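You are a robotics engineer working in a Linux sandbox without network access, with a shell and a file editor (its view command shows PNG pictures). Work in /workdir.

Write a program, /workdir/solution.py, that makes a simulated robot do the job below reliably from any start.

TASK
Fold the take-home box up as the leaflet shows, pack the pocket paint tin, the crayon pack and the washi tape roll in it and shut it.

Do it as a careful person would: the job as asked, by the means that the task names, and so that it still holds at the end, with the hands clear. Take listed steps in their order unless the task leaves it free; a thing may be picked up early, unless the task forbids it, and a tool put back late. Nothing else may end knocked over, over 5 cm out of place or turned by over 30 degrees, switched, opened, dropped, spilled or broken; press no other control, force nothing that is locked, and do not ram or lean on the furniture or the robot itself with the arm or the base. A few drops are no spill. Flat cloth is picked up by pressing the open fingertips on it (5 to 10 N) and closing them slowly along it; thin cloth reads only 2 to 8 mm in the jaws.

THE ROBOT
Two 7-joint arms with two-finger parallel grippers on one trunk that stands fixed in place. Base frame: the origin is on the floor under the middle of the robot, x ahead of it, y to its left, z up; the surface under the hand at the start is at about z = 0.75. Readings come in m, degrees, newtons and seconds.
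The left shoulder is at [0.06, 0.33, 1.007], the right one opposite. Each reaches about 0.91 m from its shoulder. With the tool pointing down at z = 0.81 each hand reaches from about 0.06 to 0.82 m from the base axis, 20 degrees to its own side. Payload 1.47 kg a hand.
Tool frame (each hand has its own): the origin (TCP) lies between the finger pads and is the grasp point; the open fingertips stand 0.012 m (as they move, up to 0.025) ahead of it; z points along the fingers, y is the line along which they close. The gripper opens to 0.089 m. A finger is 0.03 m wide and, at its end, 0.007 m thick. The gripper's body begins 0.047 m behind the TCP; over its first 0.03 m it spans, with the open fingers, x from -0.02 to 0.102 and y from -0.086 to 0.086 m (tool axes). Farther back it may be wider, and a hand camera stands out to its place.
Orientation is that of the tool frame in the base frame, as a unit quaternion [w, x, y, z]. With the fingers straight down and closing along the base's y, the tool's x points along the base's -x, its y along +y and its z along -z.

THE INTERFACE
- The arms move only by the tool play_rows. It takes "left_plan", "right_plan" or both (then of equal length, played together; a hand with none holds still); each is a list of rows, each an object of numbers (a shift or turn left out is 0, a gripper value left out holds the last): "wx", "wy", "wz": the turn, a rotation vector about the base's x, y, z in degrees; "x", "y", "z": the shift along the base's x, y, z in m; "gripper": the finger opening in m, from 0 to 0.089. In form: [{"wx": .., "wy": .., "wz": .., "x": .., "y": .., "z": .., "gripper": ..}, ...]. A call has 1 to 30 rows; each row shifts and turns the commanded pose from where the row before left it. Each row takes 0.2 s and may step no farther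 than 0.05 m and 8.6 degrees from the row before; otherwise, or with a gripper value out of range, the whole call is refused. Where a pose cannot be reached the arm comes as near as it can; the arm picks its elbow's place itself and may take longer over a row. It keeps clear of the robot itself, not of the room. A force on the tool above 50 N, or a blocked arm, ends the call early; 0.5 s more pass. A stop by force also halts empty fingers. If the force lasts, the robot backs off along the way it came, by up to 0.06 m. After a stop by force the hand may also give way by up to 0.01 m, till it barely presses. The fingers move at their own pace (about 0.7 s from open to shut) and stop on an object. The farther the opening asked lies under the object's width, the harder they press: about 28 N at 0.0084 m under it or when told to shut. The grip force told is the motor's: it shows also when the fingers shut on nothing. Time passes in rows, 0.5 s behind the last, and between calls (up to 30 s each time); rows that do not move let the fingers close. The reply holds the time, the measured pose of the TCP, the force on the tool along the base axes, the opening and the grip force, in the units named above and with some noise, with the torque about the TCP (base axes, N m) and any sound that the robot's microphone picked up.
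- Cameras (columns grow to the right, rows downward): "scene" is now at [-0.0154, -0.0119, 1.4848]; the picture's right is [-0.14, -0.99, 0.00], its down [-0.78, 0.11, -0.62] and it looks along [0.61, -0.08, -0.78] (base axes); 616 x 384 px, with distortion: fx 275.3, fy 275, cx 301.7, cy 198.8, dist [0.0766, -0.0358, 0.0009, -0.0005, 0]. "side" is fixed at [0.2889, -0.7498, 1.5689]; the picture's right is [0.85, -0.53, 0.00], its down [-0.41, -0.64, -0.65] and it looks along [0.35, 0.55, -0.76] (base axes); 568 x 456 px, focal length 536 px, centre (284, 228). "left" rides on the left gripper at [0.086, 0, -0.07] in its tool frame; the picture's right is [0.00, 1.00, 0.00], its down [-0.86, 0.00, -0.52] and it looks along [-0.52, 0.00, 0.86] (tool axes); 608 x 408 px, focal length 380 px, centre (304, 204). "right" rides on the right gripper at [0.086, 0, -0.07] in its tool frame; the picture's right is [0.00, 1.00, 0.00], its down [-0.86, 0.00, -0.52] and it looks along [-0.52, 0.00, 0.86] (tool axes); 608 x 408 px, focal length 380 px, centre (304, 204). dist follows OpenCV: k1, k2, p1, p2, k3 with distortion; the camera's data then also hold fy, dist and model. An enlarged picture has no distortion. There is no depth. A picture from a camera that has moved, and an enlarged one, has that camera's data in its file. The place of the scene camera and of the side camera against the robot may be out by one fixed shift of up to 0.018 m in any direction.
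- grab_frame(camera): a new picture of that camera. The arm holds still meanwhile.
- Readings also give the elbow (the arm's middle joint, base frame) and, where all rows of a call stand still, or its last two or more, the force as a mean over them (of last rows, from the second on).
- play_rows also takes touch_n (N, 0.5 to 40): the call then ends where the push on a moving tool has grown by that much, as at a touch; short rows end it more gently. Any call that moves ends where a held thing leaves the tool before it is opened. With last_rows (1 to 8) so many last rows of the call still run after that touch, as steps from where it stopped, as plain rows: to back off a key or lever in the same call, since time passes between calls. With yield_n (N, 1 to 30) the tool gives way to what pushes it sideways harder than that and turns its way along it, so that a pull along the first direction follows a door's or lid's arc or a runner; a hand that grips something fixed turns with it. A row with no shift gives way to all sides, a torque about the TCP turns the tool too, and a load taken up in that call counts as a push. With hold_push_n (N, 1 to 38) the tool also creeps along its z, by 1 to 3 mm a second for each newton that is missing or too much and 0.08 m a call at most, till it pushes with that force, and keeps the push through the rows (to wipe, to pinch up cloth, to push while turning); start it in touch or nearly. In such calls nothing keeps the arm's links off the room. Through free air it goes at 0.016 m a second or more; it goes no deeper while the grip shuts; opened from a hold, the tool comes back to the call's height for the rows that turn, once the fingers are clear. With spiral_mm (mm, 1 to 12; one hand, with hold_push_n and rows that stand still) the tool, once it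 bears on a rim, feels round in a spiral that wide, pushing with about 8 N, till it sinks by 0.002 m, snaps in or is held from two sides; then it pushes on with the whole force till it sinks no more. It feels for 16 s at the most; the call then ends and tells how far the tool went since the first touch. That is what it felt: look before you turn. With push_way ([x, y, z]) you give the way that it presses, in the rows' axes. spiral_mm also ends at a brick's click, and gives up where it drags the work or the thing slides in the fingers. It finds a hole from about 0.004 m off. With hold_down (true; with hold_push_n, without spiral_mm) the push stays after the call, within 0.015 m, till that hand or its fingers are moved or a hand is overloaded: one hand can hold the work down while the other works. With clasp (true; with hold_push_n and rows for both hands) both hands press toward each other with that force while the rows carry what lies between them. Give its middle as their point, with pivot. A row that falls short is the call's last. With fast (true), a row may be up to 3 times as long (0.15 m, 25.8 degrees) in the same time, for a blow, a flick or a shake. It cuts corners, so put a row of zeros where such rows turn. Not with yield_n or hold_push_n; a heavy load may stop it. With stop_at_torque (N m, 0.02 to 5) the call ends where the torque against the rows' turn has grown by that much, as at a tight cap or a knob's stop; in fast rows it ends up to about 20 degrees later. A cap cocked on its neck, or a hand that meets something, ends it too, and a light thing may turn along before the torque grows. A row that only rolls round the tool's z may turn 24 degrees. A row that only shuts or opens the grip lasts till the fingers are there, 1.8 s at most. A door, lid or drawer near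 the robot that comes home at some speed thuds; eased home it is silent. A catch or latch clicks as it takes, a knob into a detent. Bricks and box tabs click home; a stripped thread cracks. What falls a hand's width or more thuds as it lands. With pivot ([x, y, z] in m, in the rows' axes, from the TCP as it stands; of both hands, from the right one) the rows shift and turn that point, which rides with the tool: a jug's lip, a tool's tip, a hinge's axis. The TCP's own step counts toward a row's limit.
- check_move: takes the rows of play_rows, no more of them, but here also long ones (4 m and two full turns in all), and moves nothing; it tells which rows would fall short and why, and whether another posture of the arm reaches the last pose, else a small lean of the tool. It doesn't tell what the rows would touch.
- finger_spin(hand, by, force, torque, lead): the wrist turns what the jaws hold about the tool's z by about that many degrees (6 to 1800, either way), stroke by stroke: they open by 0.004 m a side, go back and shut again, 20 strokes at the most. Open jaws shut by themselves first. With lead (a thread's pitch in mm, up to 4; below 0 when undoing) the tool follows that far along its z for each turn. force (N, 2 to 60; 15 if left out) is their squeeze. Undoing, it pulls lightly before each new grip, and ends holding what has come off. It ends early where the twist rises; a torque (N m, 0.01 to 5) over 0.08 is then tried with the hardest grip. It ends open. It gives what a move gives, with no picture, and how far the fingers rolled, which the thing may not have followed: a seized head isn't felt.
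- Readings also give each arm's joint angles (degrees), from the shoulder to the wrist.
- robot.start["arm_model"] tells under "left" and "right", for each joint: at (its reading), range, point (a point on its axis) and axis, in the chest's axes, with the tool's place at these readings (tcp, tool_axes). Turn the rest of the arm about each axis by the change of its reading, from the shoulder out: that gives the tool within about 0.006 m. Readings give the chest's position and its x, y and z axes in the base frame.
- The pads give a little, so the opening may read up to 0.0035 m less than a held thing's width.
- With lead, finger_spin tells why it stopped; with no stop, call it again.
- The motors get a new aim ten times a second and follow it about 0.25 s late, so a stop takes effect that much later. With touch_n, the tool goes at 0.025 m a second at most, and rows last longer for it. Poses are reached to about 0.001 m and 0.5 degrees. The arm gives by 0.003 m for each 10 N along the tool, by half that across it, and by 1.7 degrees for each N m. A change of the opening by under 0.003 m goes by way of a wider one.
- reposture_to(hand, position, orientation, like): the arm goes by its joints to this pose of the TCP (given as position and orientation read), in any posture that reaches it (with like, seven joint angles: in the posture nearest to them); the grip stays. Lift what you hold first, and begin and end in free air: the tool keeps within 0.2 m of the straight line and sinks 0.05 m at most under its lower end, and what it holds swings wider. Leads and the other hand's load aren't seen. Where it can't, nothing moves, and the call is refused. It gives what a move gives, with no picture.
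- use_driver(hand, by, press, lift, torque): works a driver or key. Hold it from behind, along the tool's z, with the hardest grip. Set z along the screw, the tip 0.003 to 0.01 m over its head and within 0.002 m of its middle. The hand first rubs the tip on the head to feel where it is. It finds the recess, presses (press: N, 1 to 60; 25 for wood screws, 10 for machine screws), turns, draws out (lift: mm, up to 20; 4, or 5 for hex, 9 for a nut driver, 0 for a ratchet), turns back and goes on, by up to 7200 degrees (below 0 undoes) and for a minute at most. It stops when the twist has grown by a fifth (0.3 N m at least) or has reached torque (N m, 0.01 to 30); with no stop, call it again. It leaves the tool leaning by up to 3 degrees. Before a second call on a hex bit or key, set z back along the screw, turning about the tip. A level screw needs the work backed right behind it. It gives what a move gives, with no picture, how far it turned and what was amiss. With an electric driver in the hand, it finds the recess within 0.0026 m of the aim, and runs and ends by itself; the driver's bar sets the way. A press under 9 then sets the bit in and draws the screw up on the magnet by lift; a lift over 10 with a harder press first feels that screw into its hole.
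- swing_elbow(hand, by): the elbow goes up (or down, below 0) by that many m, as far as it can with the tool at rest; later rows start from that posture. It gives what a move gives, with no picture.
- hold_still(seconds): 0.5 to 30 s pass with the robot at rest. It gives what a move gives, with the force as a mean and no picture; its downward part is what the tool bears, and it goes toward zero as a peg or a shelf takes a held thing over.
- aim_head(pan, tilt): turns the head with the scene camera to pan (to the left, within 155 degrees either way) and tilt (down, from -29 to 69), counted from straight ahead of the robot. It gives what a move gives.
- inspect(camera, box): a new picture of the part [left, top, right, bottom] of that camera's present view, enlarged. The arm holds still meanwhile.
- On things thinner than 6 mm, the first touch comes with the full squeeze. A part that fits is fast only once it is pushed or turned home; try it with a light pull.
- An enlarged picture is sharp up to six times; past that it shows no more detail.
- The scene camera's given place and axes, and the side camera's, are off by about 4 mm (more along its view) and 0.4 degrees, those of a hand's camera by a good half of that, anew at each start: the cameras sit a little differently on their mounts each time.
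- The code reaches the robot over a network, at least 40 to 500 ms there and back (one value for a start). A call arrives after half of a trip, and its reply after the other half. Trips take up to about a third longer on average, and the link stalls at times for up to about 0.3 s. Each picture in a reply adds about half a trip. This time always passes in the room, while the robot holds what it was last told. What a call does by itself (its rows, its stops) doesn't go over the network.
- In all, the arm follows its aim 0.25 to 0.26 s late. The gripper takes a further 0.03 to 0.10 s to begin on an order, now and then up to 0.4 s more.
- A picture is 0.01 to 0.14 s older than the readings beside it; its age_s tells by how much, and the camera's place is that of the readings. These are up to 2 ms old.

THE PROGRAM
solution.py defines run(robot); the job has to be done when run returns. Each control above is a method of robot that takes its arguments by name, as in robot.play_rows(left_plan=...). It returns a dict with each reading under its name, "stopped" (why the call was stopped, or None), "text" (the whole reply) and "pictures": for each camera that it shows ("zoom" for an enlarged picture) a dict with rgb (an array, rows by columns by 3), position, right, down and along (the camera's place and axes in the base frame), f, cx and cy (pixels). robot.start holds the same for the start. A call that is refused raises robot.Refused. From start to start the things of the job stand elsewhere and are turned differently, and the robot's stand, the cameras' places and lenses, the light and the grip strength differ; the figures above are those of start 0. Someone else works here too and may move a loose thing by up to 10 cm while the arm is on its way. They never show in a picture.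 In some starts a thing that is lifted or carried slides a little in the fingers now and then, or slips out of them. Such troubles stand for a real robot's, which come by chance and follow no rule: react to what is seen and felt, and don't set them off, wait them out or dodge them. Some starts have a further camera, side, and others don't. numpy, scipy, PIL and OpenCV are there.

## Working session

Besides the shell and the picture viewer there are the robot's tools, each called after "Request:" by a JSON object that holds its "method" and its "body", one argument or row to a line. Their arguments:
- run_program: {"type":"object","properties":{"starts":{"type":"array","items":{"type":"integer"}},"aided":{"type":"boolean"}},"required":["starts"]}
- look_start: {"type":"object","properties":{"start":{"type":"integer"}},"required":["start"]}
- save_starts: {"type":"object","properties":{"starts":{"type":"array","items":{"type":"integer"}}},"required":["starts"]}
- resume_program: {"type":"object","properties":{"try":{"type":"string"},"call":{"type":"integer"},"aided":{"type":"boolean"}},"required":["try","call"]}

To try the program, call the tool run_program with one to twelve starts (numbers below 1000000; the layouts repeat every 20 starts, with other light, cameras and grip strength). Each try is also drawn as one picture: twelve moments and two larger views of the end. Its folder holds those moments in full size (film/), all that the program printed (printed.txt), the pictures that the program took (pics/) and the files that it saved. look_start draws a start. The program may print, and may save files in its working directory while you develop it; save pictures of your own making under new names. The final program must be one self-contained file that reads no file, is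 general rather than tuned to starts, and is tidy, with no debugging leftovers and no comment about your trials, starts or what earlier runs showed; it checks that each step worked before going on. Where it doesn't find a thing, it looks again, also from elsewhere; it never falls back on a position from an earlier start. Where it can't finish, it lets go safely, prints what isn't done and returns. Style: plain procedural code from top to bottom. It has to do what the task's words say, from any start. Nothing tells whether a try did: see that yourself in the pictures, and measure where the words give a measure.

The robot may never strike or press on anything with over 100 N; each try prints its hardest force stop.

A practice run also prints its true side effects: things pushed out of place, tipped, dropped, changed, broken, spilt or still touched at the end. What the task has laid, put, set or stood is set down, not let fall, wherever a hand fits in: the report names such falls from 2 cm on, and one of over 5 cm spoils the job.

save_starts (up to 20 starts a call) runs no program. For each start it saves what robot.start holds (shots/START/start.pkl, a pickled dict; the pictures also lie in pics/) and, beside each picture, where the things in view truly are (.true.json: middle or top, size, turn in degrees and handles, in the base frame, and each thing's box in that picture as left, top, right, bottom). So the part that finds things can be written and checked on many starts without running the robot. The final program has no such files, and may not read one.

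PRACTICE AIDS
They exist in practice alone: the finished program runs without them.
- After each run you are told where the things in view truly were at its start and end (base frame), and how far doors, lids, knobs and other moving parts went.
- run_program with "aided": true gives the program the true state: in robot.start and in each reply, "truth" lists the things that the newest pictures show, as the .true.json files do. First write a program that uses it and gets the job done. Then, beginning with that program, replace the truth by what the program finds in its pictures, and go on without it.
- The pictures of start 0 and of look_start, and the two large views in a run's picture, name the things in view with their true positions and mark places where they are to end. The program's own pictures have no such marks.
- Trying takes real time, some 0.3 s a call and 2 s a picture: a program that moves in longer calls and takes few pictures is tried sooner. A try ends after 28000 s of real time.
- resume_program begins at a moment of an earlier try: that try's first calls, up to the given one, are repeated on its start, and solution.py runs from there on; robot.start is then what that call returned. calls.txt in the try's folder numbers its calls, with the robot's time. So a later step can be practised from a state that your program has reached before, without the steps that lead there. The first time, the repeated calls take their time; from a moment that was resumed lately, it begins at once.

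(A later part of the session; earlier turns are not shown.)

```bash
cd /workdir; ls; wc -l src/*.py; cat src/a_head.py src/b_motion.py
```

```text
dev
pics
runs
shots
solution.py
src
start0
  105 src/a_head.py
  183 src/b_motion.py
  276 src/c_see.py
  135 src/d_survey.py
  103 src/e_items.py
  180 src/f_fold.py
  182 src/g_lid.py
   50 src/z_run.py
 1214 total
"""Fold the take-home box, pack the paint tin, the crayons and the tape roll in it, and shut it.

Lengths are in mm and angles in degrees. Box coordinates start on the table under the middle of
the box's base: x points away from the robot, y toward the front wall, z up. Creased card springs
back by nearly half, so every crease is bent well past the angle at which it is to rest.
"""
import re

import cv2
import numpy as np
from scipy.ndimage import map_coordinates
from scipy.spatial.transform import Rotation

TABLE = 750.0
DOWN = np.diag([-1.0, 1.0, -1.0])
SHOULDER = {'left': np.array([60.0, 330.0, 1007.0]), 'right': np.array([60.0, -330.0, 1007.0])}
STOW = {'left': np.array([330.0, 430.0, 1040.0]), 'right': np.array([330.0, -500.0, 1040.0])}
STOW_YAW = {'left': 140.0, 'right': -140.0}
JOINT_STIFFNESS = np.array([550.0, 780.0, 1200.0, 2000.0, 260.0, 220.0, 70.0])
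SIDE = {-1: 'near', 1: 'far'}
END = {-1: 'back', 1: 'front'}


def both_halves(points):
    return points + [(-x, y) for x, y in reversed(points)]


# Each panel of the flat blank: the panel it hangs on, a point of its crease, the way it extends, its outline.
PANELS = {
    'base': (None, (0, 0), (0, 1), both_halves([(81.4, -86.6), (81.4, 86.6)])),
    'front wall': ('base', (0, 86.6), (0, 1), both_halves([(83, 86.6), (83, 139.7)])),
    'wall top': ('front wall', (0, 139.7), (0, 1), both_halves([(79, 139.7), (79, 146.6)])),
    'inner wall': ('wall top', (0, 146.6), (0, 1),
                   both_halves([(79, 146.6), (76, 198), (62, 198), (61, 201), (29, 201), (28, 198)])),
    'back wall': ('base', (0, -86.6), (0, -1), both_halves([(81.4, -86.6), (81.4, -139.4)])),
    'lid': ('back wall', (0, -139.4), (0, -1), both_halves([(77, -139.4), (77, -302.5)])),
    'flap': ('lid', (0, -302.5), (0, -1), both_halves([(72, -302.5), (61, -347)])),
}
for s in SIDE:
    PANELS[f'{SIDE[s]} side'] = ('base', (s * 81.4, 0), (s, 0), [
        (s * x, y) for x, y in ((81.4, -83.3), (134.8, -83.3), (134.8, 83.3), (81.4, 83.3))])
    PANELS[f'{SIDE[s]} wing'] = ('lid', (s * 77, 0), (s, 0), [
        (s * x, y) for x, y in ((77, -146), (83, -147), (93, -153), (101, -162), (110, -176), (122, -195),
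                                (122, -278), (77, -296))])
    for e in END:
        PANELS[f'{SIDE[s]} {END[e]} ear'] = (f'{SIDE[s]} side', (0, e * 83.3), (0, e), [
            (s * x, e * y) for x, y in ((85, 83.3), (133, 83.3), (133, 123), (123, 143), (85, 143))])

# Each item: length, width, height, and its place in the box.
ITEMS = {
    'paint tin': (80, 50, 18, (-30, -32)),
    'crayon pack': (90, 42, 18, (32, -27)),
    'tape roll': (46, 46, 19, (-18, 42)),
}

link = {}   # the robot, its latest readings and a picture that gives the scene camera's view
aim = {}    # the commanded pose of each hand
model = {}  # the box's place, the angle of each crease and the mounting errors of the cameras


# ---------------------------------------------------------------- geometry

def sin(angle):
    return np.sin(np.radians(angle))


def cos(angle):
    return np.cos(np.radians(angle))


def turn(axis, angle):
    return Rotation.from_rotvec(np.array(axis, float) * angle, degrees=True).as_matrix()


def rx(angle):
    return turn((1, 0, 0), angle)


def ry(angle):
    return turn((0, 1, 0), angle)


def rz(angle):
    return turn((0, 0, 1), angle)


def from_box(point):
    return np.array([model['x'], model['y'], TABLE]) + np.asarray(point, float) @ rz(model['yaw']).T


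def to_box(point):
    return (point - np.array([model['x'], model['y'], TABLE])) @ rz(model['yaw'])


def panel_frames(state):
    """The turn and shift that take each panel's flat outline to its place in the base frame."""
    frames = {'base': (rz(state['yaw']), np.array([state['x'], state['y'], TABLE + 1.5]))}
    for name, (parent, crease, way, _) in PANELS.items():
        if parent:
            rotation, shift = frames[parent]
            fold, pivot = turn((way[1], -way[0], 0), state[name]), np.array([*crease, 0.0])
            frames[name] = (rotation @ fold, shift + rotation @ (pivot - fold @ pivot))
    return frames


# ---------------------------------------------------------------- moving the arms

def call(control, **arguments):
    reply = getattr(link['robot'], control)(**arguments)
    if 'left_position' in reply:
        link['now'] = reply
    return reply


def pose(hand):
    w, x, y, z = link['now'][hand + '_orientation']
    return np.array(link['now'][hand + '_position']) * 1000, Rotation.from_quat([x, y, z, w]).as_matrix()


def opening(hand):
    return link['now'][hand + '_grip_width'] * 1000


def force(hand):
    """The force on the tool in box axes."""
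    return np.array(link['now'][hand + '_contact_force']) @ rz(model['yaw'])


def finger_length(gap):
    """How far the fingertips stand ahead of the TCP at this opening."""
    return np.sqrt(55.0 ** 2 - (gap / 2 - 8.985) ** 2) - 30.04


def tips(point, rotation, gap=0.0, edge=0.0):
    """The waypoint that puts the fingertips at a point of the box; edge moves that spot along the tool's x."""
    rotation = rz(model['yaw']) @ rotation
    return from_box(point) - rotation @ [edge, 0, finger_length(gap)], rotation, gap


def tips_now(hand):
    position, rotation = pose(hand)
    return to_box(position + rotation[:, 2] * finger_length(opening(hand)))


def split(start, waypoints, step, swing):
    """Poses along straight lines through the waypoints, at most one step and one swing apart."""
    position, rotation = start
    poses = []
    for goal, goal_rotation, gap in waypoints:
        change = Rotation.from_matrix(goal_rotation @ rotation.T).as_rotvec(degrees=True)
        count = max(1, int(np.ceil(max(np.linalg.norm(goal - position) / step, np.linalg.norm(change) / swing))))
        poses += [(position + (goal - position) * i / count, turn(change, i / count) @ rotation, gap)
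                  for i in range(1, count + 1)]
        position, rotation = goal, goal_rotation
    return poses


def move(hand, waypoints, step=40, swing=8, **options):
    """Move through waypoints (position, rotation, opening). Tells 'done', 'touched' or 'lost' (a held thing)."""
    poses, outcome = split(aim[hand], waypoints, step, swing), 'done'
    while poses:
        poses = split(aim[hand], poses[:1], 45, 8.3) + poses[1:]
        position, rotation = aim[hand]
        rows = []
        for goal, goal_rotation, gap in poses[:30]:
            change = Rotation.from_matrix(goal_rotation @ rotation.T).as_rotvec(degrees=True)
            rows.append(dict(zip(('x', 'y', 'z', 'wx', 'wy', 'wz'), map(float, [*(goal - position) / 1000, *change]))))
            if gap is not None and gap != link.get(hand + ' gap'):
                rows[-1]['gripper'] = float(gap) / 1000
                link[hand + ' gap'] = gap
            position, rotation = goal, goal_rotation
        reply = call('play_rows', **{hand + '_plan': rows}, **options)
        stopped = reply['stopped'] or ''
        if not stopped and 'out of reach' not in reply['text']:
            aim[hand], poses = (position, rotation), poses[30:]
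            continue
        link[hand + ' gap'] = None
        aim.update({name: pose(name) for name in aim})
        if 'as much as was asked' in stopped:
            return 'touched'
        if 'held thing left' not in stopped:
            raise RuntimeError(f'the {hand} hand could not go on: {stopped or "out of reach"}')
        poses, outcome = poses[int(re.search(r'row (\d+)', stopped).group(1)) - 1:], 'lost'
    return outcome


def grip(hand, gap):
    call('play_rows', **{hand + '_plan': [{'gripper': gap / 1000}]})
    link[hand + ' gap'] = gap


def shifted(hand, shift, gap=None):
    """The waypoint that lies by a shift in base axes from the commanded pose."""
    return aim[hand][0] + shift, aim[hand][1], gap


def settle(hand):
    """Let the hand come to rest in free air and count further moves from where it truly is."""
    call('play_rows', **{hand + '_plan': [{'x': 0.0}] * 2})
    aim[hand] = pose(hand)


def rise(hand, height):
    """Raise the fingertips to this height over the table; this also ends a hold."""
    aim[hand] = pose(hand)
    if tips_now(hand)[2] < height - 5:
        move(hand, [shifted(hand, [0, 0, height - tips_now(hand)[2]])])
    settle(hand)


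def halfway(hand, position):
    return np.array([*(position + STOW[hand])[:2] / 2, max(position[2], TABLE + 250)])


def stow(hand):
    """Raise the hand, take it aside and give the arm a plain posture with the wrist in mid range."""
    rotation = rz(STOW_YAW[hand]) @ DOWN
    if np.linalg.norm(pose(hand)[0] - STOW[hand]) < 10:
        return
    rise(hand, 120)
    move(hand, [(halfway(hand, aim[hand][0]), aim[hand][1], None), (STOW[hand], rotation, None)], step=45)
    grip(hand, 0)
    offset = STOW[hand] - SHOULDER[hand]
    bearing = np.degrees(np.arctan2(offset[1], offset[0]))
    sense = -1 if hand == 'left' else 1
    x, y, z, w = Rotation.from_matrix(rotation).as_quat()
    call('reposture_to', hand=hand, position=(STOW[hand] / 1000).tolist(), orientation=[w, x, y, z],
         like=[sense * bearing, -35, 0, 130, 0, 85, sense * (bearing - STOW_YAW[hand]) - 180])
    aim[hand] = pose(hand)


def approach(hand, waypoints):
    """Come in from the stowed place, turning the tool on the first half of the way."""
    position, rotation, gap = waypoints[0]
    move(hand, [(halfway(hand, position), rotation, gap), *waypoints], step=45)


def press(hand, newtons, shift=(0, 0)):
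    """Press straight down and keep pressing, with a small shift in box axes."""
    x, y, _ = rz(model['yaw']) @ [*shift, 0] / 3000
    reply = call('play_rows', **{hand + '_plan': [{'x': float(x), 'y': float(y)}] * 3 + [{'x': 0.0}] * 2},
                 hold_push_n=newtons, push_way=[0, 0, -1], hold_down=True)
    aim[hand] = pose(hand)
    return reply


def brace(hand, newtons, sideways=(0, 0)):
    """Set the holding hand's push, and its sideways force against what the other hand is about to do."""
    for _ in range(3):
        miss = force(hand)[:2] - sideways
        if np.linalg.norm(miss) < 2.5 and abs(force(hand)[2] - newtons) < 4:
            break
        if press(hand, newtons, np.clip(miss * 0.45, -6, 6))['stopped']:
            press(hand, newtons - 4)
            break
    if force(hand)[2] < newtons / 2:
        raise RuntimeError(f'the {hand} hand does not hold the box down')


def hold(hand, y, rotation, newtons, sideways=(0, 0), gap=0.0):
    """Hold the box down by its base, and see where it lies under the hand."""
    if force(hand)[2] < 8 or np.linalg.norm(tips_now(hand)[:2] - [0, y]) > 12:
        stow(hand)
        look()
        approach(hand, [tips((0, y, 120), rotation, gap), tips((0, y, 12 + gap / 15), rotation, gap)])
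        if move(hand, [tips((0, y, -3), rotation, gap)], touch_n=3) != 'touched':
            raise RuntimeError('the base was not felt')
        press(hand, newtons)
    brace(hand, newtons, sideways)
    look()
    if np.linalg.norm(tips_now(hand)[:2] - [0, y]) > 16:
        raise RuntimeError('the box was moved')


def compliance(hand):
    """How far the fingertips give way to a force in this posture, in mm per N along the box's axes."""
    arm = link['robot'].start['arm_model'][hand]
    points, axes = np.array(arm['point']), np.array(arm['axis'])
    tip = np.array(arm['tcp']) + 0.024 * np.array(arm['tool_axes'])[2]
    for j, angle in enumerate(link['now'][hand + '_joint angles']):
        rotation = turn(axes[j], angle - arm['at'][j])
        tip = points[j] + rotation @ (tip - points[j])
        points[j + 1:] = points[j] + (points[j + 1:] - points[j]) @ rotation.T
        axes[j + 1:] = axes[j + 1:] @ rotation.T
    levers = (np.cross(axes, tip - points) @ rz(model['yaw'])).T
    return levers / JOINT_STIFFNESS @ levers.T * 1000
```

```bash
cd /workdir; cat src/f_fold.py src/g_lid.py src/z_run.py
```

```text
# ---------------------------------------------------------------- folding the tray

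def edge_pose(yaw, way, crease, out, height):
    """Shut fingers, narrow side first, whose leading edge is this far out from a crease and this high."""
    way, upright = np.array([*way, 0.0]), rz(yaw) @ DOWN
    rotation = turn(np.cross(way, [0, 0, 1]), 2) @ upright
    return tips(np.array([*crease, height]) + way * out, rotation, 0, -15 * np.sign(upright[:, 0] @ way))


def prise(hand, yaw, way, crease, length, push, angles, curl=0.0):
    """Push hard on a flat panel's cut edge and carry it up by friction, so that a finger will fit under it.

    The edge follows its arc through the angles; a strip of several panels curls by some mm per degree."""
    outward, up = np.array([*way, 0]), np.array([0, 0, 1])

    def edge(out, height):
        return edge_pose(yaw, way, crease, out, height)

    def load(angle):
        bend = 200 / length * min(1, angle / 14)
        return outward * (push * cos(angle) + bend * sin(angle)) + up * (push * sin(angle) - bend * cos(angle))

    approach(hand, [edge(length + 9, 90), edge(length + 9, 6)])
    move(hand, [edge(length + 9, -1), edge(length - 4, -1)], step=4)
    give = compliance(hand)
    for _ in range(5):
        miss = load(0) + 3 * up - force(hand)
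        if abs(miss @ outward) < 1.5 and abs(miss[2]) < 2:
            break
        move(hand, [shifted(hand, rz(model['yaw']) @ np.clip(-give @ miss, -4, 4))], step=2)
    if force(hand) @ outward < push / 2:
        raise RuntimeError('the edge was not felt')
    shifts = [(length - curl * angle) * (outward * cos(angle) + up * sin(angle)) - length * outward
              - give @ (load(angle) - load(0) - 3 * up * min(1, angle / 10)) for angle in angles]
    move(hand, [shifted(hand, rz(model['yaw']) @ shift) for shift in shifts], step=10)
    move(hand, [edge(length + 12, length * sin(angles[-1]) * 0.8)], step=15)


def fold_side(s):
    """Fold a side up: prise it off the table, get a finger behind it and press it far over onto the base."""
    name = f'{SIDE[s]} side'

    def edge(x, height):
        return edge_pose(0, (s, 0), (0, -40), x, height)

    hold('left', 50, rx(-25) @ DOWN, 28, (-s * 7, 0))
    if model[name] < 9:
        prise('right', 0, (s, 0), (s * 81.4, 35), 53.4, 15, range(3, 46, 3))
        move('right', [edge(150, 25)])
        look([{name: angle} for angle in range(0, 51, 4)])
        if model[name] < 9:
            raise RuntimeError(f'the {name} did not come up')
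    else:
        approach('right', [edge(146, 90)])
    move('right', [edge(143, 25), edge(143, 3)])
    move('right', [edge(x, z) for x, z in ((129, 3), (124, 10), (119, 18), (110, 27), (97, 34), (81, 38), (55, 40),
                                           (36, 38), (18, 21))], step=7)
    for _ in range(3):
        if tips_now('right')[2] > 26 and force('right')[2] < 32:
            depth = min(1.5 * (tips_now('right')[2] - 24.5), 6)
            move('right', [shifted('right', rz(model['yaw']) @ [-s * depth / 2, 0, -depth])], step=3)
    move('right', [edge(24, 45), edge(60, 58), edge(100, 70), edge(110, 110)], step=15)
    stow('right')
    look([{name: angle, **{f'{SIDE[s]} {end} ear': min(0, 1.8 * (66 - angle)) for end in END.values()}}
          for angle in range(10, 96, 5)])
    if model[name] < 74:
        raise RuntimeError(f'the {name} does not stand')


def slide_box():
    """Take the box by its standing near side and slide it to the work pose."""
    for hand in aim:
        stow(hand)
    look()
    if (np.abs(link['work'] - box_pose()) < (12, 15, 3)).all():
        return
    rotation = rz(-90) @ DOWN
    approach('right', [tips((-85, -30, 100), rotation, 34), tips((-85, -30, 26), rotation, 34)])
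    move('right', [tips((-83, -30, 26), rotation)])
    grip('right', 0)
    if opening('right') < 1.5:
        raise RuntimeError('the near side is not in the fingers')
    track = []
    for state in np.linspace(box_pose(), link['work'], 8)[1:]:
        model.update(zip(('x', 'y', 'yaw'), state))
        track.append(tips((-81.4, -30, 26), rotation))
    move('right', track, step=12, swing=4)
    grip('right', 30)
    stow('right')
    look()
    if (np.abs(link['work'] - box_pose()) > (15, 20, 5)).any():
        raise RuntimeError('the box did not come along')


def fold_ear(hand, s, e, squeeze):
    """Sweep an ear into the box with one finger and pinch it toward its side to set the crease."""
    name, rotation = f'{SIDE[s]} {END[e]} ear', rz(90 * e) @ DOWN

    def finger(x, y, z=22, gap=50):
        return tips((s * (x + gap / 2), e * y, z), rotation, gap)

    move(hand, [finger(80, 150, 110, 10), finger(140, 105, 110, 10), finger(140, 105, gap=10)])
    move(hand, [finger(112, 115, gap=20), finger(90, 122, gap=35), finger(60, 122), finger(36, 110), finger(34, 53)], step=12)
    move(hand, [finger(83 - squeeze, 53, gap=squeeze)], step=5)
    move(hand, [finger(34, 53), finger(34, 105)], step=20)
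    move(hand, [finger(34, 105, 110), tips((0, e * 190, 130), rotation, 50)])
    look([{name: angle} for angle in range(-40, 116, 5)])
    if model[name] < 65:
        raise RuntimeError(f'the {name} did not stay in')


def fold_ears(e):
    """Fold in the two ears at one end. The back ears must rest square, or they would jam the back wall."""
    hand, holder = ('right', 'left') if e < 0 else ('left', 'right')
    stow(hand)
    hold(holder, 50 if e < 0 else -40, rx(25 * e) @ DOWN, 14)
    approach(hand, [tips((0, e * 190, 130), rz(90 * e) @ DOWN, 50)])
    for s in SIDE:
        if model[f'{SIDE[s]} {END[e]} ear'] < 65:
            fold_ear(hand, s, e, 17 if e < 0 else 28)
    stow(hand)


def front_pose(y, z, lean, gap=0.0):
    """The left hand leaning over the front, with the inner face of its leading fingertip at (y, z)."""
    return tips((0, y + gap / 2 * cos(lean), z - gap / 2 * sin(lean)), rx(-lean) @ DOWN, gap)


def front_arc(angle, lean, radius, gap=0.0):
    return front_pose(86.6 + radius * cos(angle), 1.5 + radius * sin(angle), lean, gap)


def front_span(y, z, outer_z):
    """Open fingers, one at (y, z) over the inner wall and one on the front wall's outside at height outer_z."""
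    return front_pose(y, z, np.degrees(np.arctan2(z - outer_z, 88 - y)), np.hypot(z - outer_z, 88 - y))


def front_shape(front, top, inner):
    return {'front wall': front, 'wall top': top, 'inner wall': inner}


def fold_front():
    """Raise the front wall, roll the inner wall over the ears and press until its tabs click into the base."""
    stow('left')
    hold('right', -40, rx(25) @ DOWN, 24, (0, -3))
    prise('left', 90, (0, 1), (0, 86.6), 111.4, 12, (2, 4, 6, 8, 10, 12, *range(15, 56, 3)), curl=0.2)
    move('left', [front_pose(215, 50, 35)], step=20)
    look([front_shape(a * 0.6, a * 0.2, a * 0.2) for a in range(0, 50, 4)])
    move('left', [front_pose(205, 8, 35)])
    move('left', [front_pose(182, 8, 35), *(front_arc(angle, lean, 91) for angle, lean in (
        (12, 35), (20, 35), (30, 35), (40, 30), (50, 20), (60, 10), (68, 0)))], step=8)
    move('left', [front_pose(115, 68, 0), front_pose(110, 51, 0)], step=4)
    move('left', [front_pose(135, 65, 10), front_pose(175, 60, 30)], step=10)
    look([front_shape(a, b, b) for a in range(20, 60, 8) for b in range(10, 60, 8)])
    move('left', [front_pose(165, 25, 35), front_pose(150, 7, 35), front_pose(132, 7, 35)], step=12)
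    move('left', [front_arc(angle, lean, 44) for angle, lean in ((15, 35), (30, 35), (45, 35), (60, 30), (75, 20))]
         + [front_pose(95, 42, 15)], step=6)
    move('left', [front_pose(150, 45, 35)], step=12)
    look([front_shape(a, b, b) for a in range(30, 70, 8) for b in range(10, 60, 8)])
    move('left', [front_pose(140, 66, 45, 36)], step=20)
    move('left', [front_arc(angle, lean, 69, 36) for angle, lean in ((66, 50), (76, 50), (86, 50), (96, 46))], step=6)
    move('left', [front_pose(60, 67, 42, 36), front_span(54, 60, 39), front_span(52, 50, 33), front_span(57, 37, 28)],
         step=4)
    move('left', [front_pose(50, 28, 5, 40), front_pose(48, 16, 0, 41), front_pose(53, 7, 0, 36)], step=4)
    for gap in (28, 20, 12, 4):
        move('left', [front_pose(88 - gap, 5.5, 0, gap)], step=3)
    move('left', [front_pose(83, 5.5, 0)], step=3)
    grip('left', 0)
    print('foot pinch', opening('left'), force('left'))
    move('left', [front_pose(72, 5.5, 0, 22)], step=5)
    move('left', [front_pose(72, 80, 0, 22), front_pose(83, 80, 0), front_pose(83, 64, 0)])
    move('left', [front_pose(83, 50, 0)], touch_n=4)
    for newtons in (22, 30):
        print('seat', re.findall('heard.*', press('left', newtons)['text']), tips_now('left'))
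    stow('left')
    model.update(front_shape(90, 92, 87))
    model.update({f'{SIDE[s]} {part}': 90 for s in SIDE for part in ('side', 'front ear')})
    look()


# ---------------------------------------------------------------- folding the lid and shutting it

def lid_point(back, lid, along, off=0.0):
    """The (y, z) of a spot along the lid and off its inner face, for these angles of back wall and lid."""
    slope = back + lid
    return (-86.6 - 52.8 * cos(back) - along * cos(slope) + off * sin(slope),
            1.5 + 52.8 * sin(back) + along * sin(slope) + off * cos(slope))


def slanted(y, z, dip, gap=0.0):
    """The right hand pointing at the box from behind, dipping by an angle, its lower fingertip at (y, z)."""
    return tips((0, y + gap / 2 * sin(dip), z + gap / 2 * cos(dip)), rx(90 - dip) @ rz(180) @ DOWN, gap)


def lid_slope(along=130):
    """The angle at which the lid stands open, as seen from the foot of the back wall."""
    y, z = lid_point(model['back wall'], model['lid'], along)
    return np.degrees(np.arctan2(z - 1.5, -86.6 - y))


def look_at_lid():
    look([{'back wall': slope * 0.7, 'lid': slope * 0.3} for slope in range(0, 70, 3)])


def hold_for_lid():
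    stow('right')
    hold('left', -20, rx(-20) @ rz(270) @ DOWN, 30, gap=58)


def raise_back():
    """Scoop the lid up, take it by the flap and swing it upright, which creases the foot of the back wall."""
    def at(slope, dip, gap, radius=236):
        return slanted(*lid_point(slope, 0, radius - 52.8, -2), dip, gap)

    hold_for_lid()
    if lid_slope(205) < 3:
        prise('right', -90, (0, -1), (0, -86.6), 260.4, 12, (*range(1, 7), *range(8, 36, 2)), curl=0.1)
        move('right', [slanted(-420, 110, 45, 75)], step=20)
        look([{'lid': angle} for angle in range(0, 20, 2)])
        if lid_slope(205) < 3:
            raise RuntimeError('the lid did not come up')
    else:
        approach('right', [slanted(-420, 110, 45, 75)])
    move('right', [slanted(-410, 6, 45, 75)])
    move('right', [slanted(-325, 6, 45, 75), *(at(slope, 45, 75) for slope in (10, 20, 30, 40))], step=20)
    move('right', [at(40, 45, gap) for gap in (55, 35, 15, 4)])
    grip('right', 0)
    if opening('right') < 1.5:
        raise RuntimeError('the flap is not in the fingers')
    move('right', [at(40, 43, 0, 249)], step=4)
    move('right', [at(slope, slope + 1, 0, 251) for slope in (50, 60, 70, 80, 87, 92, 80, 65, 50, 38)], step=20)
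    grip('right', 40)
    move('right', [shifted('right', -aim['right'][1][:, 2] * 70)])
    stow('right')
    look_at_lid()
    if lid_slope() < 22:
        raise RuntimeError('the back wall fell flat again')


def wing_pose(s, slope, along, out, up, pitch, splay, gap, edge=0.0):
    """The right hand at a wing: its tips along the lid, out from the wing's crease and up from the lid's face.

    The jaws close at right angles to a wing that stands at pitch; the fingers point down the crease, splayed."""
    down_crease, face = np.array([0, cos(slope), -sin(slope)]), np.array([0, sin(slope), cos(slope)])
    across = cos(pitch) * np.array([s, 0, 0]) + sin(pitch) * face
    z = cos(splay) * down_crease - sin(splay) * across
    x = s * (sin(splay) * down_crease + cos(splay) * across)
    point = np.array([s * (77 + out), -86.6, 1.5]) - along * down_crease + up * face
    return tips(point, np.stack([x, np.cross(z, x), z], 1), gap, -s * edge)


def fold_wing(s):
    """Twist a wing up between the fingers, then pinch it nearly flat onto the lid so that it rests square."""
    name = f'{SIDE[s]} wing'
    hold_for_lid()
    rest = lid_slope()

    def fork(angle, splay, gap, slope=rest, along=161, radius=22, up=0):
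        return wing_pose(s, slope, along, radius * cos(angle), radius * sin(angle) + up, angle, splay, gap)

    def jaws(out, up, pitch, splay, gap, slope=rest, along=160):
        return wing_pose(s, slope, along, out - gap / 2 * sin(pitch), up + gap / 2 * cos(pitch), pitch, splay, gap, 15)

    if model[name] < 55:
        start = model[name]
        approach('right', [fork(start, 12, 70, along=240, radius=32, up=90), fork(start, 12, 70, along=230, radius=32),
                           fork(start, 15, 70)])
        move('right', [fork(start, 15, 5)])
        grip('right', 5)
        move('right', [fork(angle, min(45, 15 + angle / 3), 5, min(50, rest + angle / 2.5))
                       for angle in (15, 30, 45, 60, 75, 90, 105, 118, 130) if angle > start], step=10, swing=5)
        move('right', [fork(110, 45, 5, 45), fork(90, 45, 5, 40), fork(72, 40, 5)], swing=6)
        move('right', [fork(72, 40, 30)])
        move('right', [fork(72, 40, 30, along=210, radius=80), jaws(35, 20, 20, 10, 38, along=200)])
        look([{name: angle} for angle in (67, *range(0, 60, 10))])
        if model[name] < 55:
            raise RuntimeError(f'the {name} did not come up')
    else:
        approach('right', [jaws(35, 110, 20, 10, 38, along=200), jaws(35, 20, 20, 10, 38, along=200)])
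    lifted = rest + 15
    move('right', [jaws(30, -30, -25, 10, 38, along=170), jaws(-3, -25, -25, 10, 38)])
    move('right', [jaws(-3, -2, -25, 12, 38), jaws(-3, -2, -25, 15, 38, lifted)], step=15)
    move('right', [jaws(-12, -2, -5, 22, 35, lifted), jaws(-36, -2, 0, 30, 35, lifted)], step=5, swing=4)
    move('right', [jaws(-36, -2, 0, 30, 12, lifted)], step=3)
    grip('right', 12)
    print('wing pinch', opening('right'), link['now']['right_gripper_force'])
    move('right', [jaws(-36, -2, 0, 30, gap, lifted) for gap in (30, 50, 70)])
    move('right', [jaws(-36, -2, 0, 30, 70, rest + 3), jaws(12, -6, 0, 20, 70, along=170),
                   jaws(15, -6, 0, 15, 70, along=260)], step=20)
    stow('right')
    look([{name: angle} for angle in (92, *range(50, 85, 5))])
    if model[name] < 83:
        raise RuntimeError(f'the {name} does not stand square')


def fold_flap():
    """Twist the flap in, but only so far that it stays springy: its push on the front wall keeps the lid shut."""
    hold_for_lid()
    rest, start = lid_slope(163), model['flap']
    lead = model['back wall'] + model['lid'] - rest

    def fork(slope, angle, gap=5, twist=5, radius=22):
        y, z = lid_point(slope, 0, 163.1)
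        dip = slope + angle
        return slanted(y - radius * cos(dip) - gap / 2 * sin(dip), z + radius * sin(dip) - gap / 2 * cos(dip),
                       dip + twist, gap)

    start += lead
    approach('right', [fork(rest, start, 70, 0, 90), fork(rest, start, 70, 0)])
    move('right', [fork(rest, start, 5, 0)])
    grip('right', 5)
    move('right', [fork(slope, angle) for slope, angle in ((rest, start + 15), (32, 60), (27, 80), (22, 100), (20, 112))],
         step=12)
    move('right', [fork(25, 90, twist=0), fork(rest, 62, twist=0)])
    move('right', [fork(rest, 62, 30, 0), fork(rest, 62, 30, 0, 100), slanted(-330, 270, 80, 30)])
    stow('right')
    look([{'flap': angle} for angle in range(0, 81, 5)])
    if model['flap'] < 40:
        raise RuntimeError('the flap did not stay bent')


def shut_lid():
    """Push the lid over while the left hand stops the box, tuck the flap in behind the front wall, press it home."""
    def corner(slope):
        y, z = lid_point(slope, 0, 165)
        return slanted(y - 8, z - 30, 80)

    def clamp(ajar, gap=80, least_dip=40):
        """One finger on the lid, which is ajar by an angle, and the other behind the back wall."""
        y, z = lid_point(88, 92 - ajar, 70, -2)
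        dip = max(least_dip, np.degrees(np.arcsin(np.clip((y + 89.5) / gap, -1, 1)))) if gap > 70 else least_dip
        return slanted(y - gap * sin(dip), z - gap * cos(dip), dip, gap)

    def pusher(y, z, lean=0):
        return tips((0, y, z), rx(-lean) @ rz(270) @ DOWN, 80, -15)

    for hand in aim:
        stow(hand)
    look_at_lid()
    approach('left', [pusher(125, 120, 35), pusher(113, 43, 35), pusher(89, 43, 35)])
    first = min(lid_slope(163) - 5, 80)
    approach('right', [slanted(-330, 260, 80), slanted(-330, corner(first)[0][2] - TABLE - 30, 80), corner(first)])
    move('right', [corner(slope) for slope in np.linspace(first, 90, 7)], step=15)
    move('right', [slanted(*lid_point(84, 16, 125, -5), 65), clamp(70, 0, 50),
                   *(clamp(66, gap, 42) for gap in (20, 40, 60, 80))], step=12)
    move('right', [clamp(ajar) for ajar in (60, 52, 45, 38, 30, 22)], step=8)
    model.update({'back wall': 90, 'lid': 67})
    look()
    move('left', [pusher(110, 60, 25), pusher(118, 74)], step=15)
    move('left', [pusher(102, 72), pusher(92, 65), pusher(82, 60), pusher(72, 59)], step=4)
    move('right', [clamp(ajar) for ajar in (17, 12, 9)], step=3)
    move('left', [pusher(95, 62), pusher(95, 110), pusher(35, 110), pusher(35, 85)], step=20)
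    move('left', [pusher(35, 56)], step=4, touch_n=12)
    rise('left', 120)
    move('right', [shifted('right', -aim['right'][1][:, 2] * 100)], step=20)
    for hand in aim:
        stow(hand)
    look([{'back wall': 88, 'lid': angle, 'flap': 87} for angle in range(92, 30, -4)])
    if model['back wall'] + model['lid'] < 174:
        raise RuntimeError('the lid did not stay shut')


# ---------------------------------------------------------------- the job

STEPS = [
    ('find the blank', find_blank, ()),
    ('make room', make_room, ()),
    ('fold the near side', fold_side, (-1,)),
    ('slide the box within reach', slide_box, ()),
    ('fold the far side', fold_side, (1,)),
    ('fold the back ears', fold_ears, (-1,)),
    ('fold the front ears', fold_ears, (1,)),
    ('fold and lock the front wall', fold_front, ()),
    ('raise the back wall', raise_back, ()),
    ('fold the near wing', fold_wing, (-1,)),
    ('fold the far wing', fold_wing, (1,)),
    ('fold the flap', fold_flap, ()),
    ('pack the items', pack, ()),
    ('shut the lid', shut_lid, ()),
]


def let_go():
    """Open whatever the fingers hold and take both hands clear."""
    for hand in aim:
        for _ in range(3):
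            try:
                if link['now'][hand + '_gripper_force'] > 3 and opening(hand) > 1.5 and force(hand)[2] < 8:
                    grip(hand, min(opening(hand) + 20, 89))
                stow(hand)
                break
            except (RuntimeError, link['robot'].Refused) as trouble:
                print(f'Clearing the {hand} hand: {trouble}.')


def run(robot):
    link.update(robot=robot, now=robot.start)
    aim.update({hand: pose(hand) for hand in SHOULDER})
    model.update({name: 0.0 for name in PANELS}, x=500.0, y=-100.0, yaw=0.0)
    model.update({(camera, i): 0.0 for camera in ('scene', 'right') for i in range(6)})
    for number, (title, step, arguments) in enumerate(STEPS):
        for _ in range(4):
            try:
                step(*arguments)
                break
            except (RuntimeError, robot.Refused) as trouble:
                print(f'Could not {title}: {trouble}.')
                let_go()
        else:
            print('Not done: ' + ', '.join(title for title, _, _ in STEPS[number:]) + '.')
            return
    print('The box is folded, packed and shut.')
```

```bash
cd /workdir; cat src/c_see.py
```

```text
# ---------------------------------------------------------------- seeing the box

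def project(shot, points, state):
    """Pixel places of base-frame points, with the camera's mounting errors taken out."""
    error = np.array([state.get((shot['camera'], i), 0.0) for i in range(6)])
    axes = np.array([shot['right'], shot['down'], shot['along']]).T
    seen = ((points - np.array(shot['position']) * 1000) @ axes - error[:3]) @ turn(error[3:], 1)
    x, y = seen[..., 0] / seen[..., 2], seen[..., 1] / seen[..., 2]
    if shot.get('dist') is not None:
        k1, k2, p1, p2, k3 = shot['dist']
        r2 = x * x + y * y
        scale = 1 + r2 * (k1 + r2 * (k2 + r2 * k3))
        x, y = (x * scale + 2 * p1 * x * y + p2 * (r2 + 2 * x * x), y * scale + 2 * p2 * x * y + p1 * (r2 + 2 * y * y))
    return np.stack([shot['cx'] + shot['f'] * x, shot['cy'] + shot.get('fy', shot['f']) * y], -1) - 0.5


def sample(image, pixels):
    pixels = pixels.astype(np.float32)
    return cv2.remap(image, pixels[..., 0], pixels[..., 1], cv2.INTER_LINEAR)


def sort_colours(shot, camera):
    """Add maps to a picture: 'kind' is 1 on card and -1 on the blue table, 'cut' is high on corrugated edges."""
    rgb = cv2.GaussianBlur(shot['rgb'].astype(np.float32), (0, 0), 0.8) + 4
    warmth, green = np.log(rgb[..., 0] / rgb[..., 2]), np.log(rgb[..., 1] / rgb[..., 2])
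    lit = rgb.max(2) > 35
    bluish = lit & (warmth < -0.15) & (green < 0)
    if bluish.mean() > 0.03:
        warmth, green = warmth - np.median(warmth[bluish]) - 0.42, green - np.median(green[bluish]) - 0.14
    card = lit & (warmth > 0.28) & (green > 0.4 * warmth)
    table = lit & (warmth < -0.18) & (green < -0.02)
    grey = shot['rgb'][..., :2].astype(np.float32).mean(2)
    bright, dark = (cv2.morphologyEx(grey, way, np.ones((5, 5))) for way in (cv2.MORPH_CLOSE, cv2.MORPH_OPEN))
    cut = cv2.GaussianBlur((bright - dark) / (bright + 20) * (rgb[..., 0] - rgb[..., 2] > 10), (0, 0), 1.2)
    red, yellow = (rgb[..., 0] - rgb[..., 1]) / rgb.max(2), (rgb[..., 1] - rgb[..., 2]) / rgb.max(2)
    items = {'paint tin': (red < -0.22) & (red - yellow / 2 < -0.25) & (yellow < 0.25),
             'crayon pack': (yellow - red / 2 > 0.27) & (yellow > 0.27),
             'tape roll': (red > 0.07) & (yellow < 0.2 * red)}
    return dict(shot, camera=camera, kind=card.astype(np.float32) - table, red_less_blue=rgb[..., 0] - rgb[..., 2],
                cut=cut, **{name: (lit & colour).astype(np.float32) for name, colour in items.items()})


def photo(camera):
    return sort_colours(call('grab_frame', camera=camera)['pictures'][camera], camera)


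def close_up(points):
    """An enlarged picture from the scene camera that holds these base-frame points."""
    pixels = project(link['scene'], np.array(points), model)
    height, width = link['scene']['kind'].shape
    middle, half = (pixels.max(0) + pixels.min(0)) / 2, (pixels.max(0) - pixels.min(0)) / 2 + 8
    half = np.array([width, height]) * min(0.5, max(half[0] / width, half[1] / height, 1 / 12))
    middle = np.clip(middle, half, [width, height] - half)
    box = [int(round(value)) for value in (*(middle - half), *(middle + half))]
    return sort_colours(call('inspect', camera='scene', box=box)['pictures']['zoom'], 'scene')


def corners(state):
    """The corners of each panel's two faces in the base frame."""
    return [np.array([(x, y, face) for x, y in PANELS[name][3]]) @ rotation.T + shift
            for name, (rotation, shift) in panel_frames(state).items() for face in (-1.5, 1.5)]


def silhouette(shot, state):
    mask = np.zeros(shot['kind'].shape, np.uint8)
    for polygon in corners(state):
        cv2.fillPoly(mask, [np.round(project(shot, polygon, state) * 8).astype(np.int32)], 1, shift=3)
    return mask


def rim_points():
    """Points along all cut edges: the panel of each, its flat place, and its edge's direction and outward side."""
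    outlines = [np.array(outline, np.float32) for _, _, _, outline in PANELS.values()]
    rim = []
    for number, outline in enumerate(outlines):
        sense = np.sign(cv2.contourArea(outline, oriented=True))
        for start, end in zip(outline, np.roll(outline, -1, 0)):
            length = np.linalg.norm(end - start)
            way = (end - start) / length
            out = np.array([way[1], -way[0]]) * sense
            for point in start + np.outer(np.arange(4, length - 3, 5), way):
                if all(cv2.pointPolygonTest(other, tuple(map(float, point + out)), False) < 0 for other in outlines):
                    rim.append((number, [*point, 0], [*way, 0], [*out, 0]))
    return (np.array(part) for part in zip(*rim))


RIM_PANEL, RIM_POINT, RIM_WAY, RIM_OUT = rim_points()


def rim_places(state, flat):
    rotations, shifts = (np.array(part)[RIM_PANEL] for part in zip(*panel_frames(state).values()))
    return np.einsum('nij,nj->ni', rotations, flat) + shifts


def rim_pixels(shot, state, flat):
    return project(shot, rim_places(state, flat), state)


def facing(shot, state):
    """Which rim points lie on a raised cut face that is turned to the camera and that no panel hides."""
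    eye, points = np.array(shot['position']) * 1000, rim_places(state, RIM_POINT)
    outward = rim_places(state, RIM_POINT + RIM_OUT) - points
    seen = (outward * (eye - points)).sum(1) > 0.55 * np.linalg.norm(eye - points, axis=1)
    seen &= points[:, 2] > TABLE + 10
    for name, (rotation, shift) in panel_frames(state).items():
        start, end = (points + outward - shift) @ rotation, (eye - shift) @ rotation
        share = start[:, 2:] / (start[:, 2:] - end[2])
        hit = (start + share * (end - start))[:, :2]
        within = (hit > np.min(PANELS[name][3], 0)) & (hit < np.max(PANELS[name][3], 0)) & (share > 0) & (share < 1)
        seen &= ~within.all(1)
    return seen


def likeness(shot, state):
    """How well the box in this state explains the picture's card and cut edges."""
    pixels = rim_pixels(shot, state, RIM_POINT)[facing(shot, state), None]
    score = (silhouette(shot, state) * shot['kind']).sum()
    if len(pixels):
        cut = sample(cv2.dilate(shot['cut'], np.ones((5, 5))), pixels)
        score += 700 * ((np.minimum(cut, 0.35) - 0.15) * (sample(shot['kind'], pixels) > 0)).sum()
    return score


def peaks(profiles, wanted):
    """For each row, how far its highest wanted value lies from the middle, and that value."""
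    rows, heights = np.arange(len(profiles)), profiles * wanted
    best = np.clip(np.argmax(heights, 1), 1, profiles.shape[1] - 2)
    before, peak, after = (profiles[rows, best + i] for i in (-1, 0, 1))
    fine = np.clip((before - after) / np.minimum(2 * (before + after - 2 * peak), -1e-6), -1, 1)
    return best + fine - profiles.shape[1] // 2, heights.max(1)


def match_rim(shot, span):
    """Pair the model's rim with steps from card to table, or with cut edges where card lies before card."""
    pixels = rim_pixels(shot, model, RIM_POINT)
    way, out, up = (rim_pixels(shot, model, RIM_POINT + step) - pixels for step in (RIM_WAY, RIM_OUT, [0, 0, 1]))
    normal = way[:, ::-1] * [1, -1] / np.linalg.norm(way, axis=1)[:, None]
    normal *= np.where((normal * out).sum(1) < 0, -1, 1)[:, None]
    flat = RIM_POINT + np.outer(np.sign((normal * up).sum(1)), [0, 0, 1.5])
    beyond = rim_pixels(shot, model, flat) + 3 * normal
    outer = sample(silhouette(shot, model).astype(np.float32), beyond[:, None])[:, 0] < 0.3
    flat[~outer, 2] = 0
    pixels = rim_pixels(shot, model, flat)
    lines = pixels[:, None] + np.arange(-span - 4, span + 5)[:, None] * normal[:, None]
    kind, colour, cut = (sample(shot[name], lines) for name in ('kind', 'red_less_blue', 'cut'))
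    step_at, step = peaks(colour[:, 3:-5] - colour[:, 5:-3], (kind[:, :-8] > 0.5) * (kind[:, 8:] < -0.5))
    ridge_at, ridge = peaks(cut[:, 4:-4], (kind[:, :-8] > 0.5) * (kind[:, 8:] > 0.5))
    good = np.where(outer, step > 8, facing(shot, model) & (ridge > 0.18))
    return flat, normal, pixels + np.where(outer, step_at, ridge_at)[:, None] * normal, good


def fit_model(shots, spreads, spans=(14, 8, 4, 4)):
    """Fit the model's named values, each within its spread, to the pictures. Tells how many rim points agree."""
    keys, prior = list(spreads), np.array([model[key] for key in spreads])
    spread = np.array(list(spreads.values()), float)
    for span in spans:
        matches = [match_rim(shot, span) for shot in shots]

        def misses(values):
            state = {**model, **dict(zip(keys, values))}
            return np.concatenate([((rim_pixels(shot, state, flat) - found) * normal).sum(1)[good]
                                   for shot, (flat, normal, found, good) in zip(shots, matches)])

        values = np.array([model[key] for key in keys])
        miss = misses(values)
        slopes = np.array([(misses(values + nudge) - miss) / 0.05 for nudge in np.eye(len(keys)) * 0.05]).T
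        step = np.zeros(len(keys))
        for _ in range(6):
            weighted = slopes.T / (1 + ((miss + slopes @ step) / (span / 4)) ** 2) / 4
            step = np.linalg.solve(weighted @ slopes + np.diag(spread ** -2),
                                   (prior - values) / spread ** 2 - weighted @ miss)
        model.update(zip(keys, values + step))
    return int((np.abs(miss + slopes @ step) < 2).sum())


# The table from above, in cells of CELL mm: rows run along x, columns along y.
CELL = 3.0
GRID = np.stack(np.meshgrid(np.arange(100, 1100, CELL), np.arange(-1000, 750, CELL), indexing='ij'), -1)


def from_above(shot, image, height=0.0):
    points = np.dstack([GRID, np.full(GRID.shape[:2], TABLE + height)])
    return sample(image, project(shot, points, model))


def cells(polygons):
    """The cells that these polygons in the base frame cover."""
    mask = np.zeros(GRID.shape[:2], np.uint8)
    for polygon in polygons:
        places = (np.array(polygon)[:, :2] - GRID[0, 0])[:, ::-1] / CELL
        cv2.fillPoly(mask, [np.round(places * 8).astype(np.int32)], 1, shift=3)
    return mask


def shadow(shot, polygons):
    """The cells that these polygons hide from the camera."""
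    eye = np.array(shot['position']) * 1000
    return cells([eye + (polygon - eye) * (eye[2] - TABLE) / (eye[2] - polygon[:, 2:]) for polygon in polygons])


def distance_from(mask):
    return cv2.distanceTransform((mask == 0).astype(np.uint8), cv2.DIST_L2, 5) * CELL


def at_cells(image, points):
    return map_coordinates(image, np.moveaxis(points[..., :2] - GRID[0, 0], -1, 0) / CELL, order=1)


def find_table(shot):
    """The cells of the table top: the hull of the large blue patches."""
    blue = (from_above(shot, shot['kind']) < -0.5).astype(np.uint8)
    _, labels, sizes, _ = cv2.connectedComponentsWithStats(cv2.morphologyEx(blue, cv2.MORPH_OPEN, np.ones((7, 7))))
    areas = sizes[1:, cv2.CC_STAT_AREA]
    patches = np.isin(labels, 1 + np.flatnonzero(areas > 0.15 * areas.max(initial=0))).astype(np.uint8)
    if not patches.any():
        return patches
    return cv2.fillConvexPoly(np.zeros_like(patches), cv2.convexHull(cv2.findNonZero(patches)), 1)


def search_box(shot, yaws):
    """Find the box anywhere on the table, in its present shape, at one of these turns."""
    seen = from_above(shot, shot['kind']) * link['table']
    home, best = np.array([model['x'], model['y']]), -np.inf
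    for yaw in yaws:
        mask = shadow(shot, corners({**model, 'yaw': yaw}))
        left, top, width, height = cv2.boundingRect(mask)
        scores = cv2.matchTemplate(seen, mask[top:top + height, left:left + width].astype(np.float32), cv2.TM_CCORR)
        _, score, _, (column, row) = cv2.minMaxLoc(scores)
        if score > best:
            best, found = score, (*(home + np.array([row - top, column - left]) * CELL), yaw)
    model.update(zip(('x', 'y', 'yaw'), found))


def fit_box(shot, guesses):
    """Fit the box to a picture, from the likeliest of these guesses at crease angles. Tells whether they agree."""
    for _ in range(2):
        model.update(max(guesses, key=lambda guess: likeness(shot, {**model, **guess})))
        spreads = {name: 4.0 if abs(model[name]) > 1 else 0.1 for name in PANELS if name != 'base'}
        agreeing = fit_model([shot], {'x': 6, 'y': 6, 'yaw': 2, **spreads}, (14, 8, 4))
    return agreeing >= 30 and (shot['kind'][silhouette(shot, model) > 0] < 0).mean() < 0.06


def look(guesses=({},)):
    """Measure the box again, and search the table for it if it is not where it was."""
    for _ in range(2):
        if fit_box(close_up(np.vstack([polygon for guess in guesses for polygon in corners({**model, **guess})])),
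                   guesses):
            return
        search_box(photo('scene'), model['yaw'] + np.arange(-30, 31, 3))
    raise RuntimeError('the box does not look as it should')


def find_item(shot, name):
    """The item's place and turn (x, y, yaw) in the base frame, or None if the picture does not show it whole."""
    length, width, height, _ = ITEMS[name]
    coarse = (from_above(shot, shot[name], height) > 0.4) & (distance_from(link['table']) < 30)
    _, labels = cv2.connectedComponents(cv2.dilate(coarse.astype(np.uint8), np.ones((3, 3))))
    areas = np.bincount(labels[coarse], minlength=1)
    for label in [label for label in np.argsort(-areas)[:4] if areas[label] > 20]:
        patch = GRID[labels == label].mean(0) + np.stack(np.meshgrid(np.arange(-80, 80), np.arange(-80, 80)), -1)
        pixels = project(shot, np.dstack([patch, np.full((160, 160), TABLE + height)]), model)
        fine = cv2.morphologyEx((sample(shot[name], pixels) > 0.5).astype(np.uint8), cv2.MORPH_OPEN, np.ones((3, 3)))
        fine = (fine > 0) & (at_cells((labels == label).astype(np.float32), patch) > 0.1)
        if not fine.any():
            continue
        middle, sizes, yaw = cv2.minAreaRect(patch[fine].astype(np.float32))
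        extra = np.array([max(sizes) - length, min(sizes) - width])
        if extra.min() > -9 and extra.max() < 25:
            # The item's walls show on the camera's side only, so its top is measured from the other side.
            yaw += 90 * (sizes[0] < sizes[1])
            axes = rz(yaw)[:2, :2]
            view = (middle - np.array(shot['position'][:2]) * 1000) @ axes
            return np.array([*(middle + axes @ (np.clip(view / 30, -1, 1) * np.maximum(extra, 0) / 2)), yaw])
    return None
```

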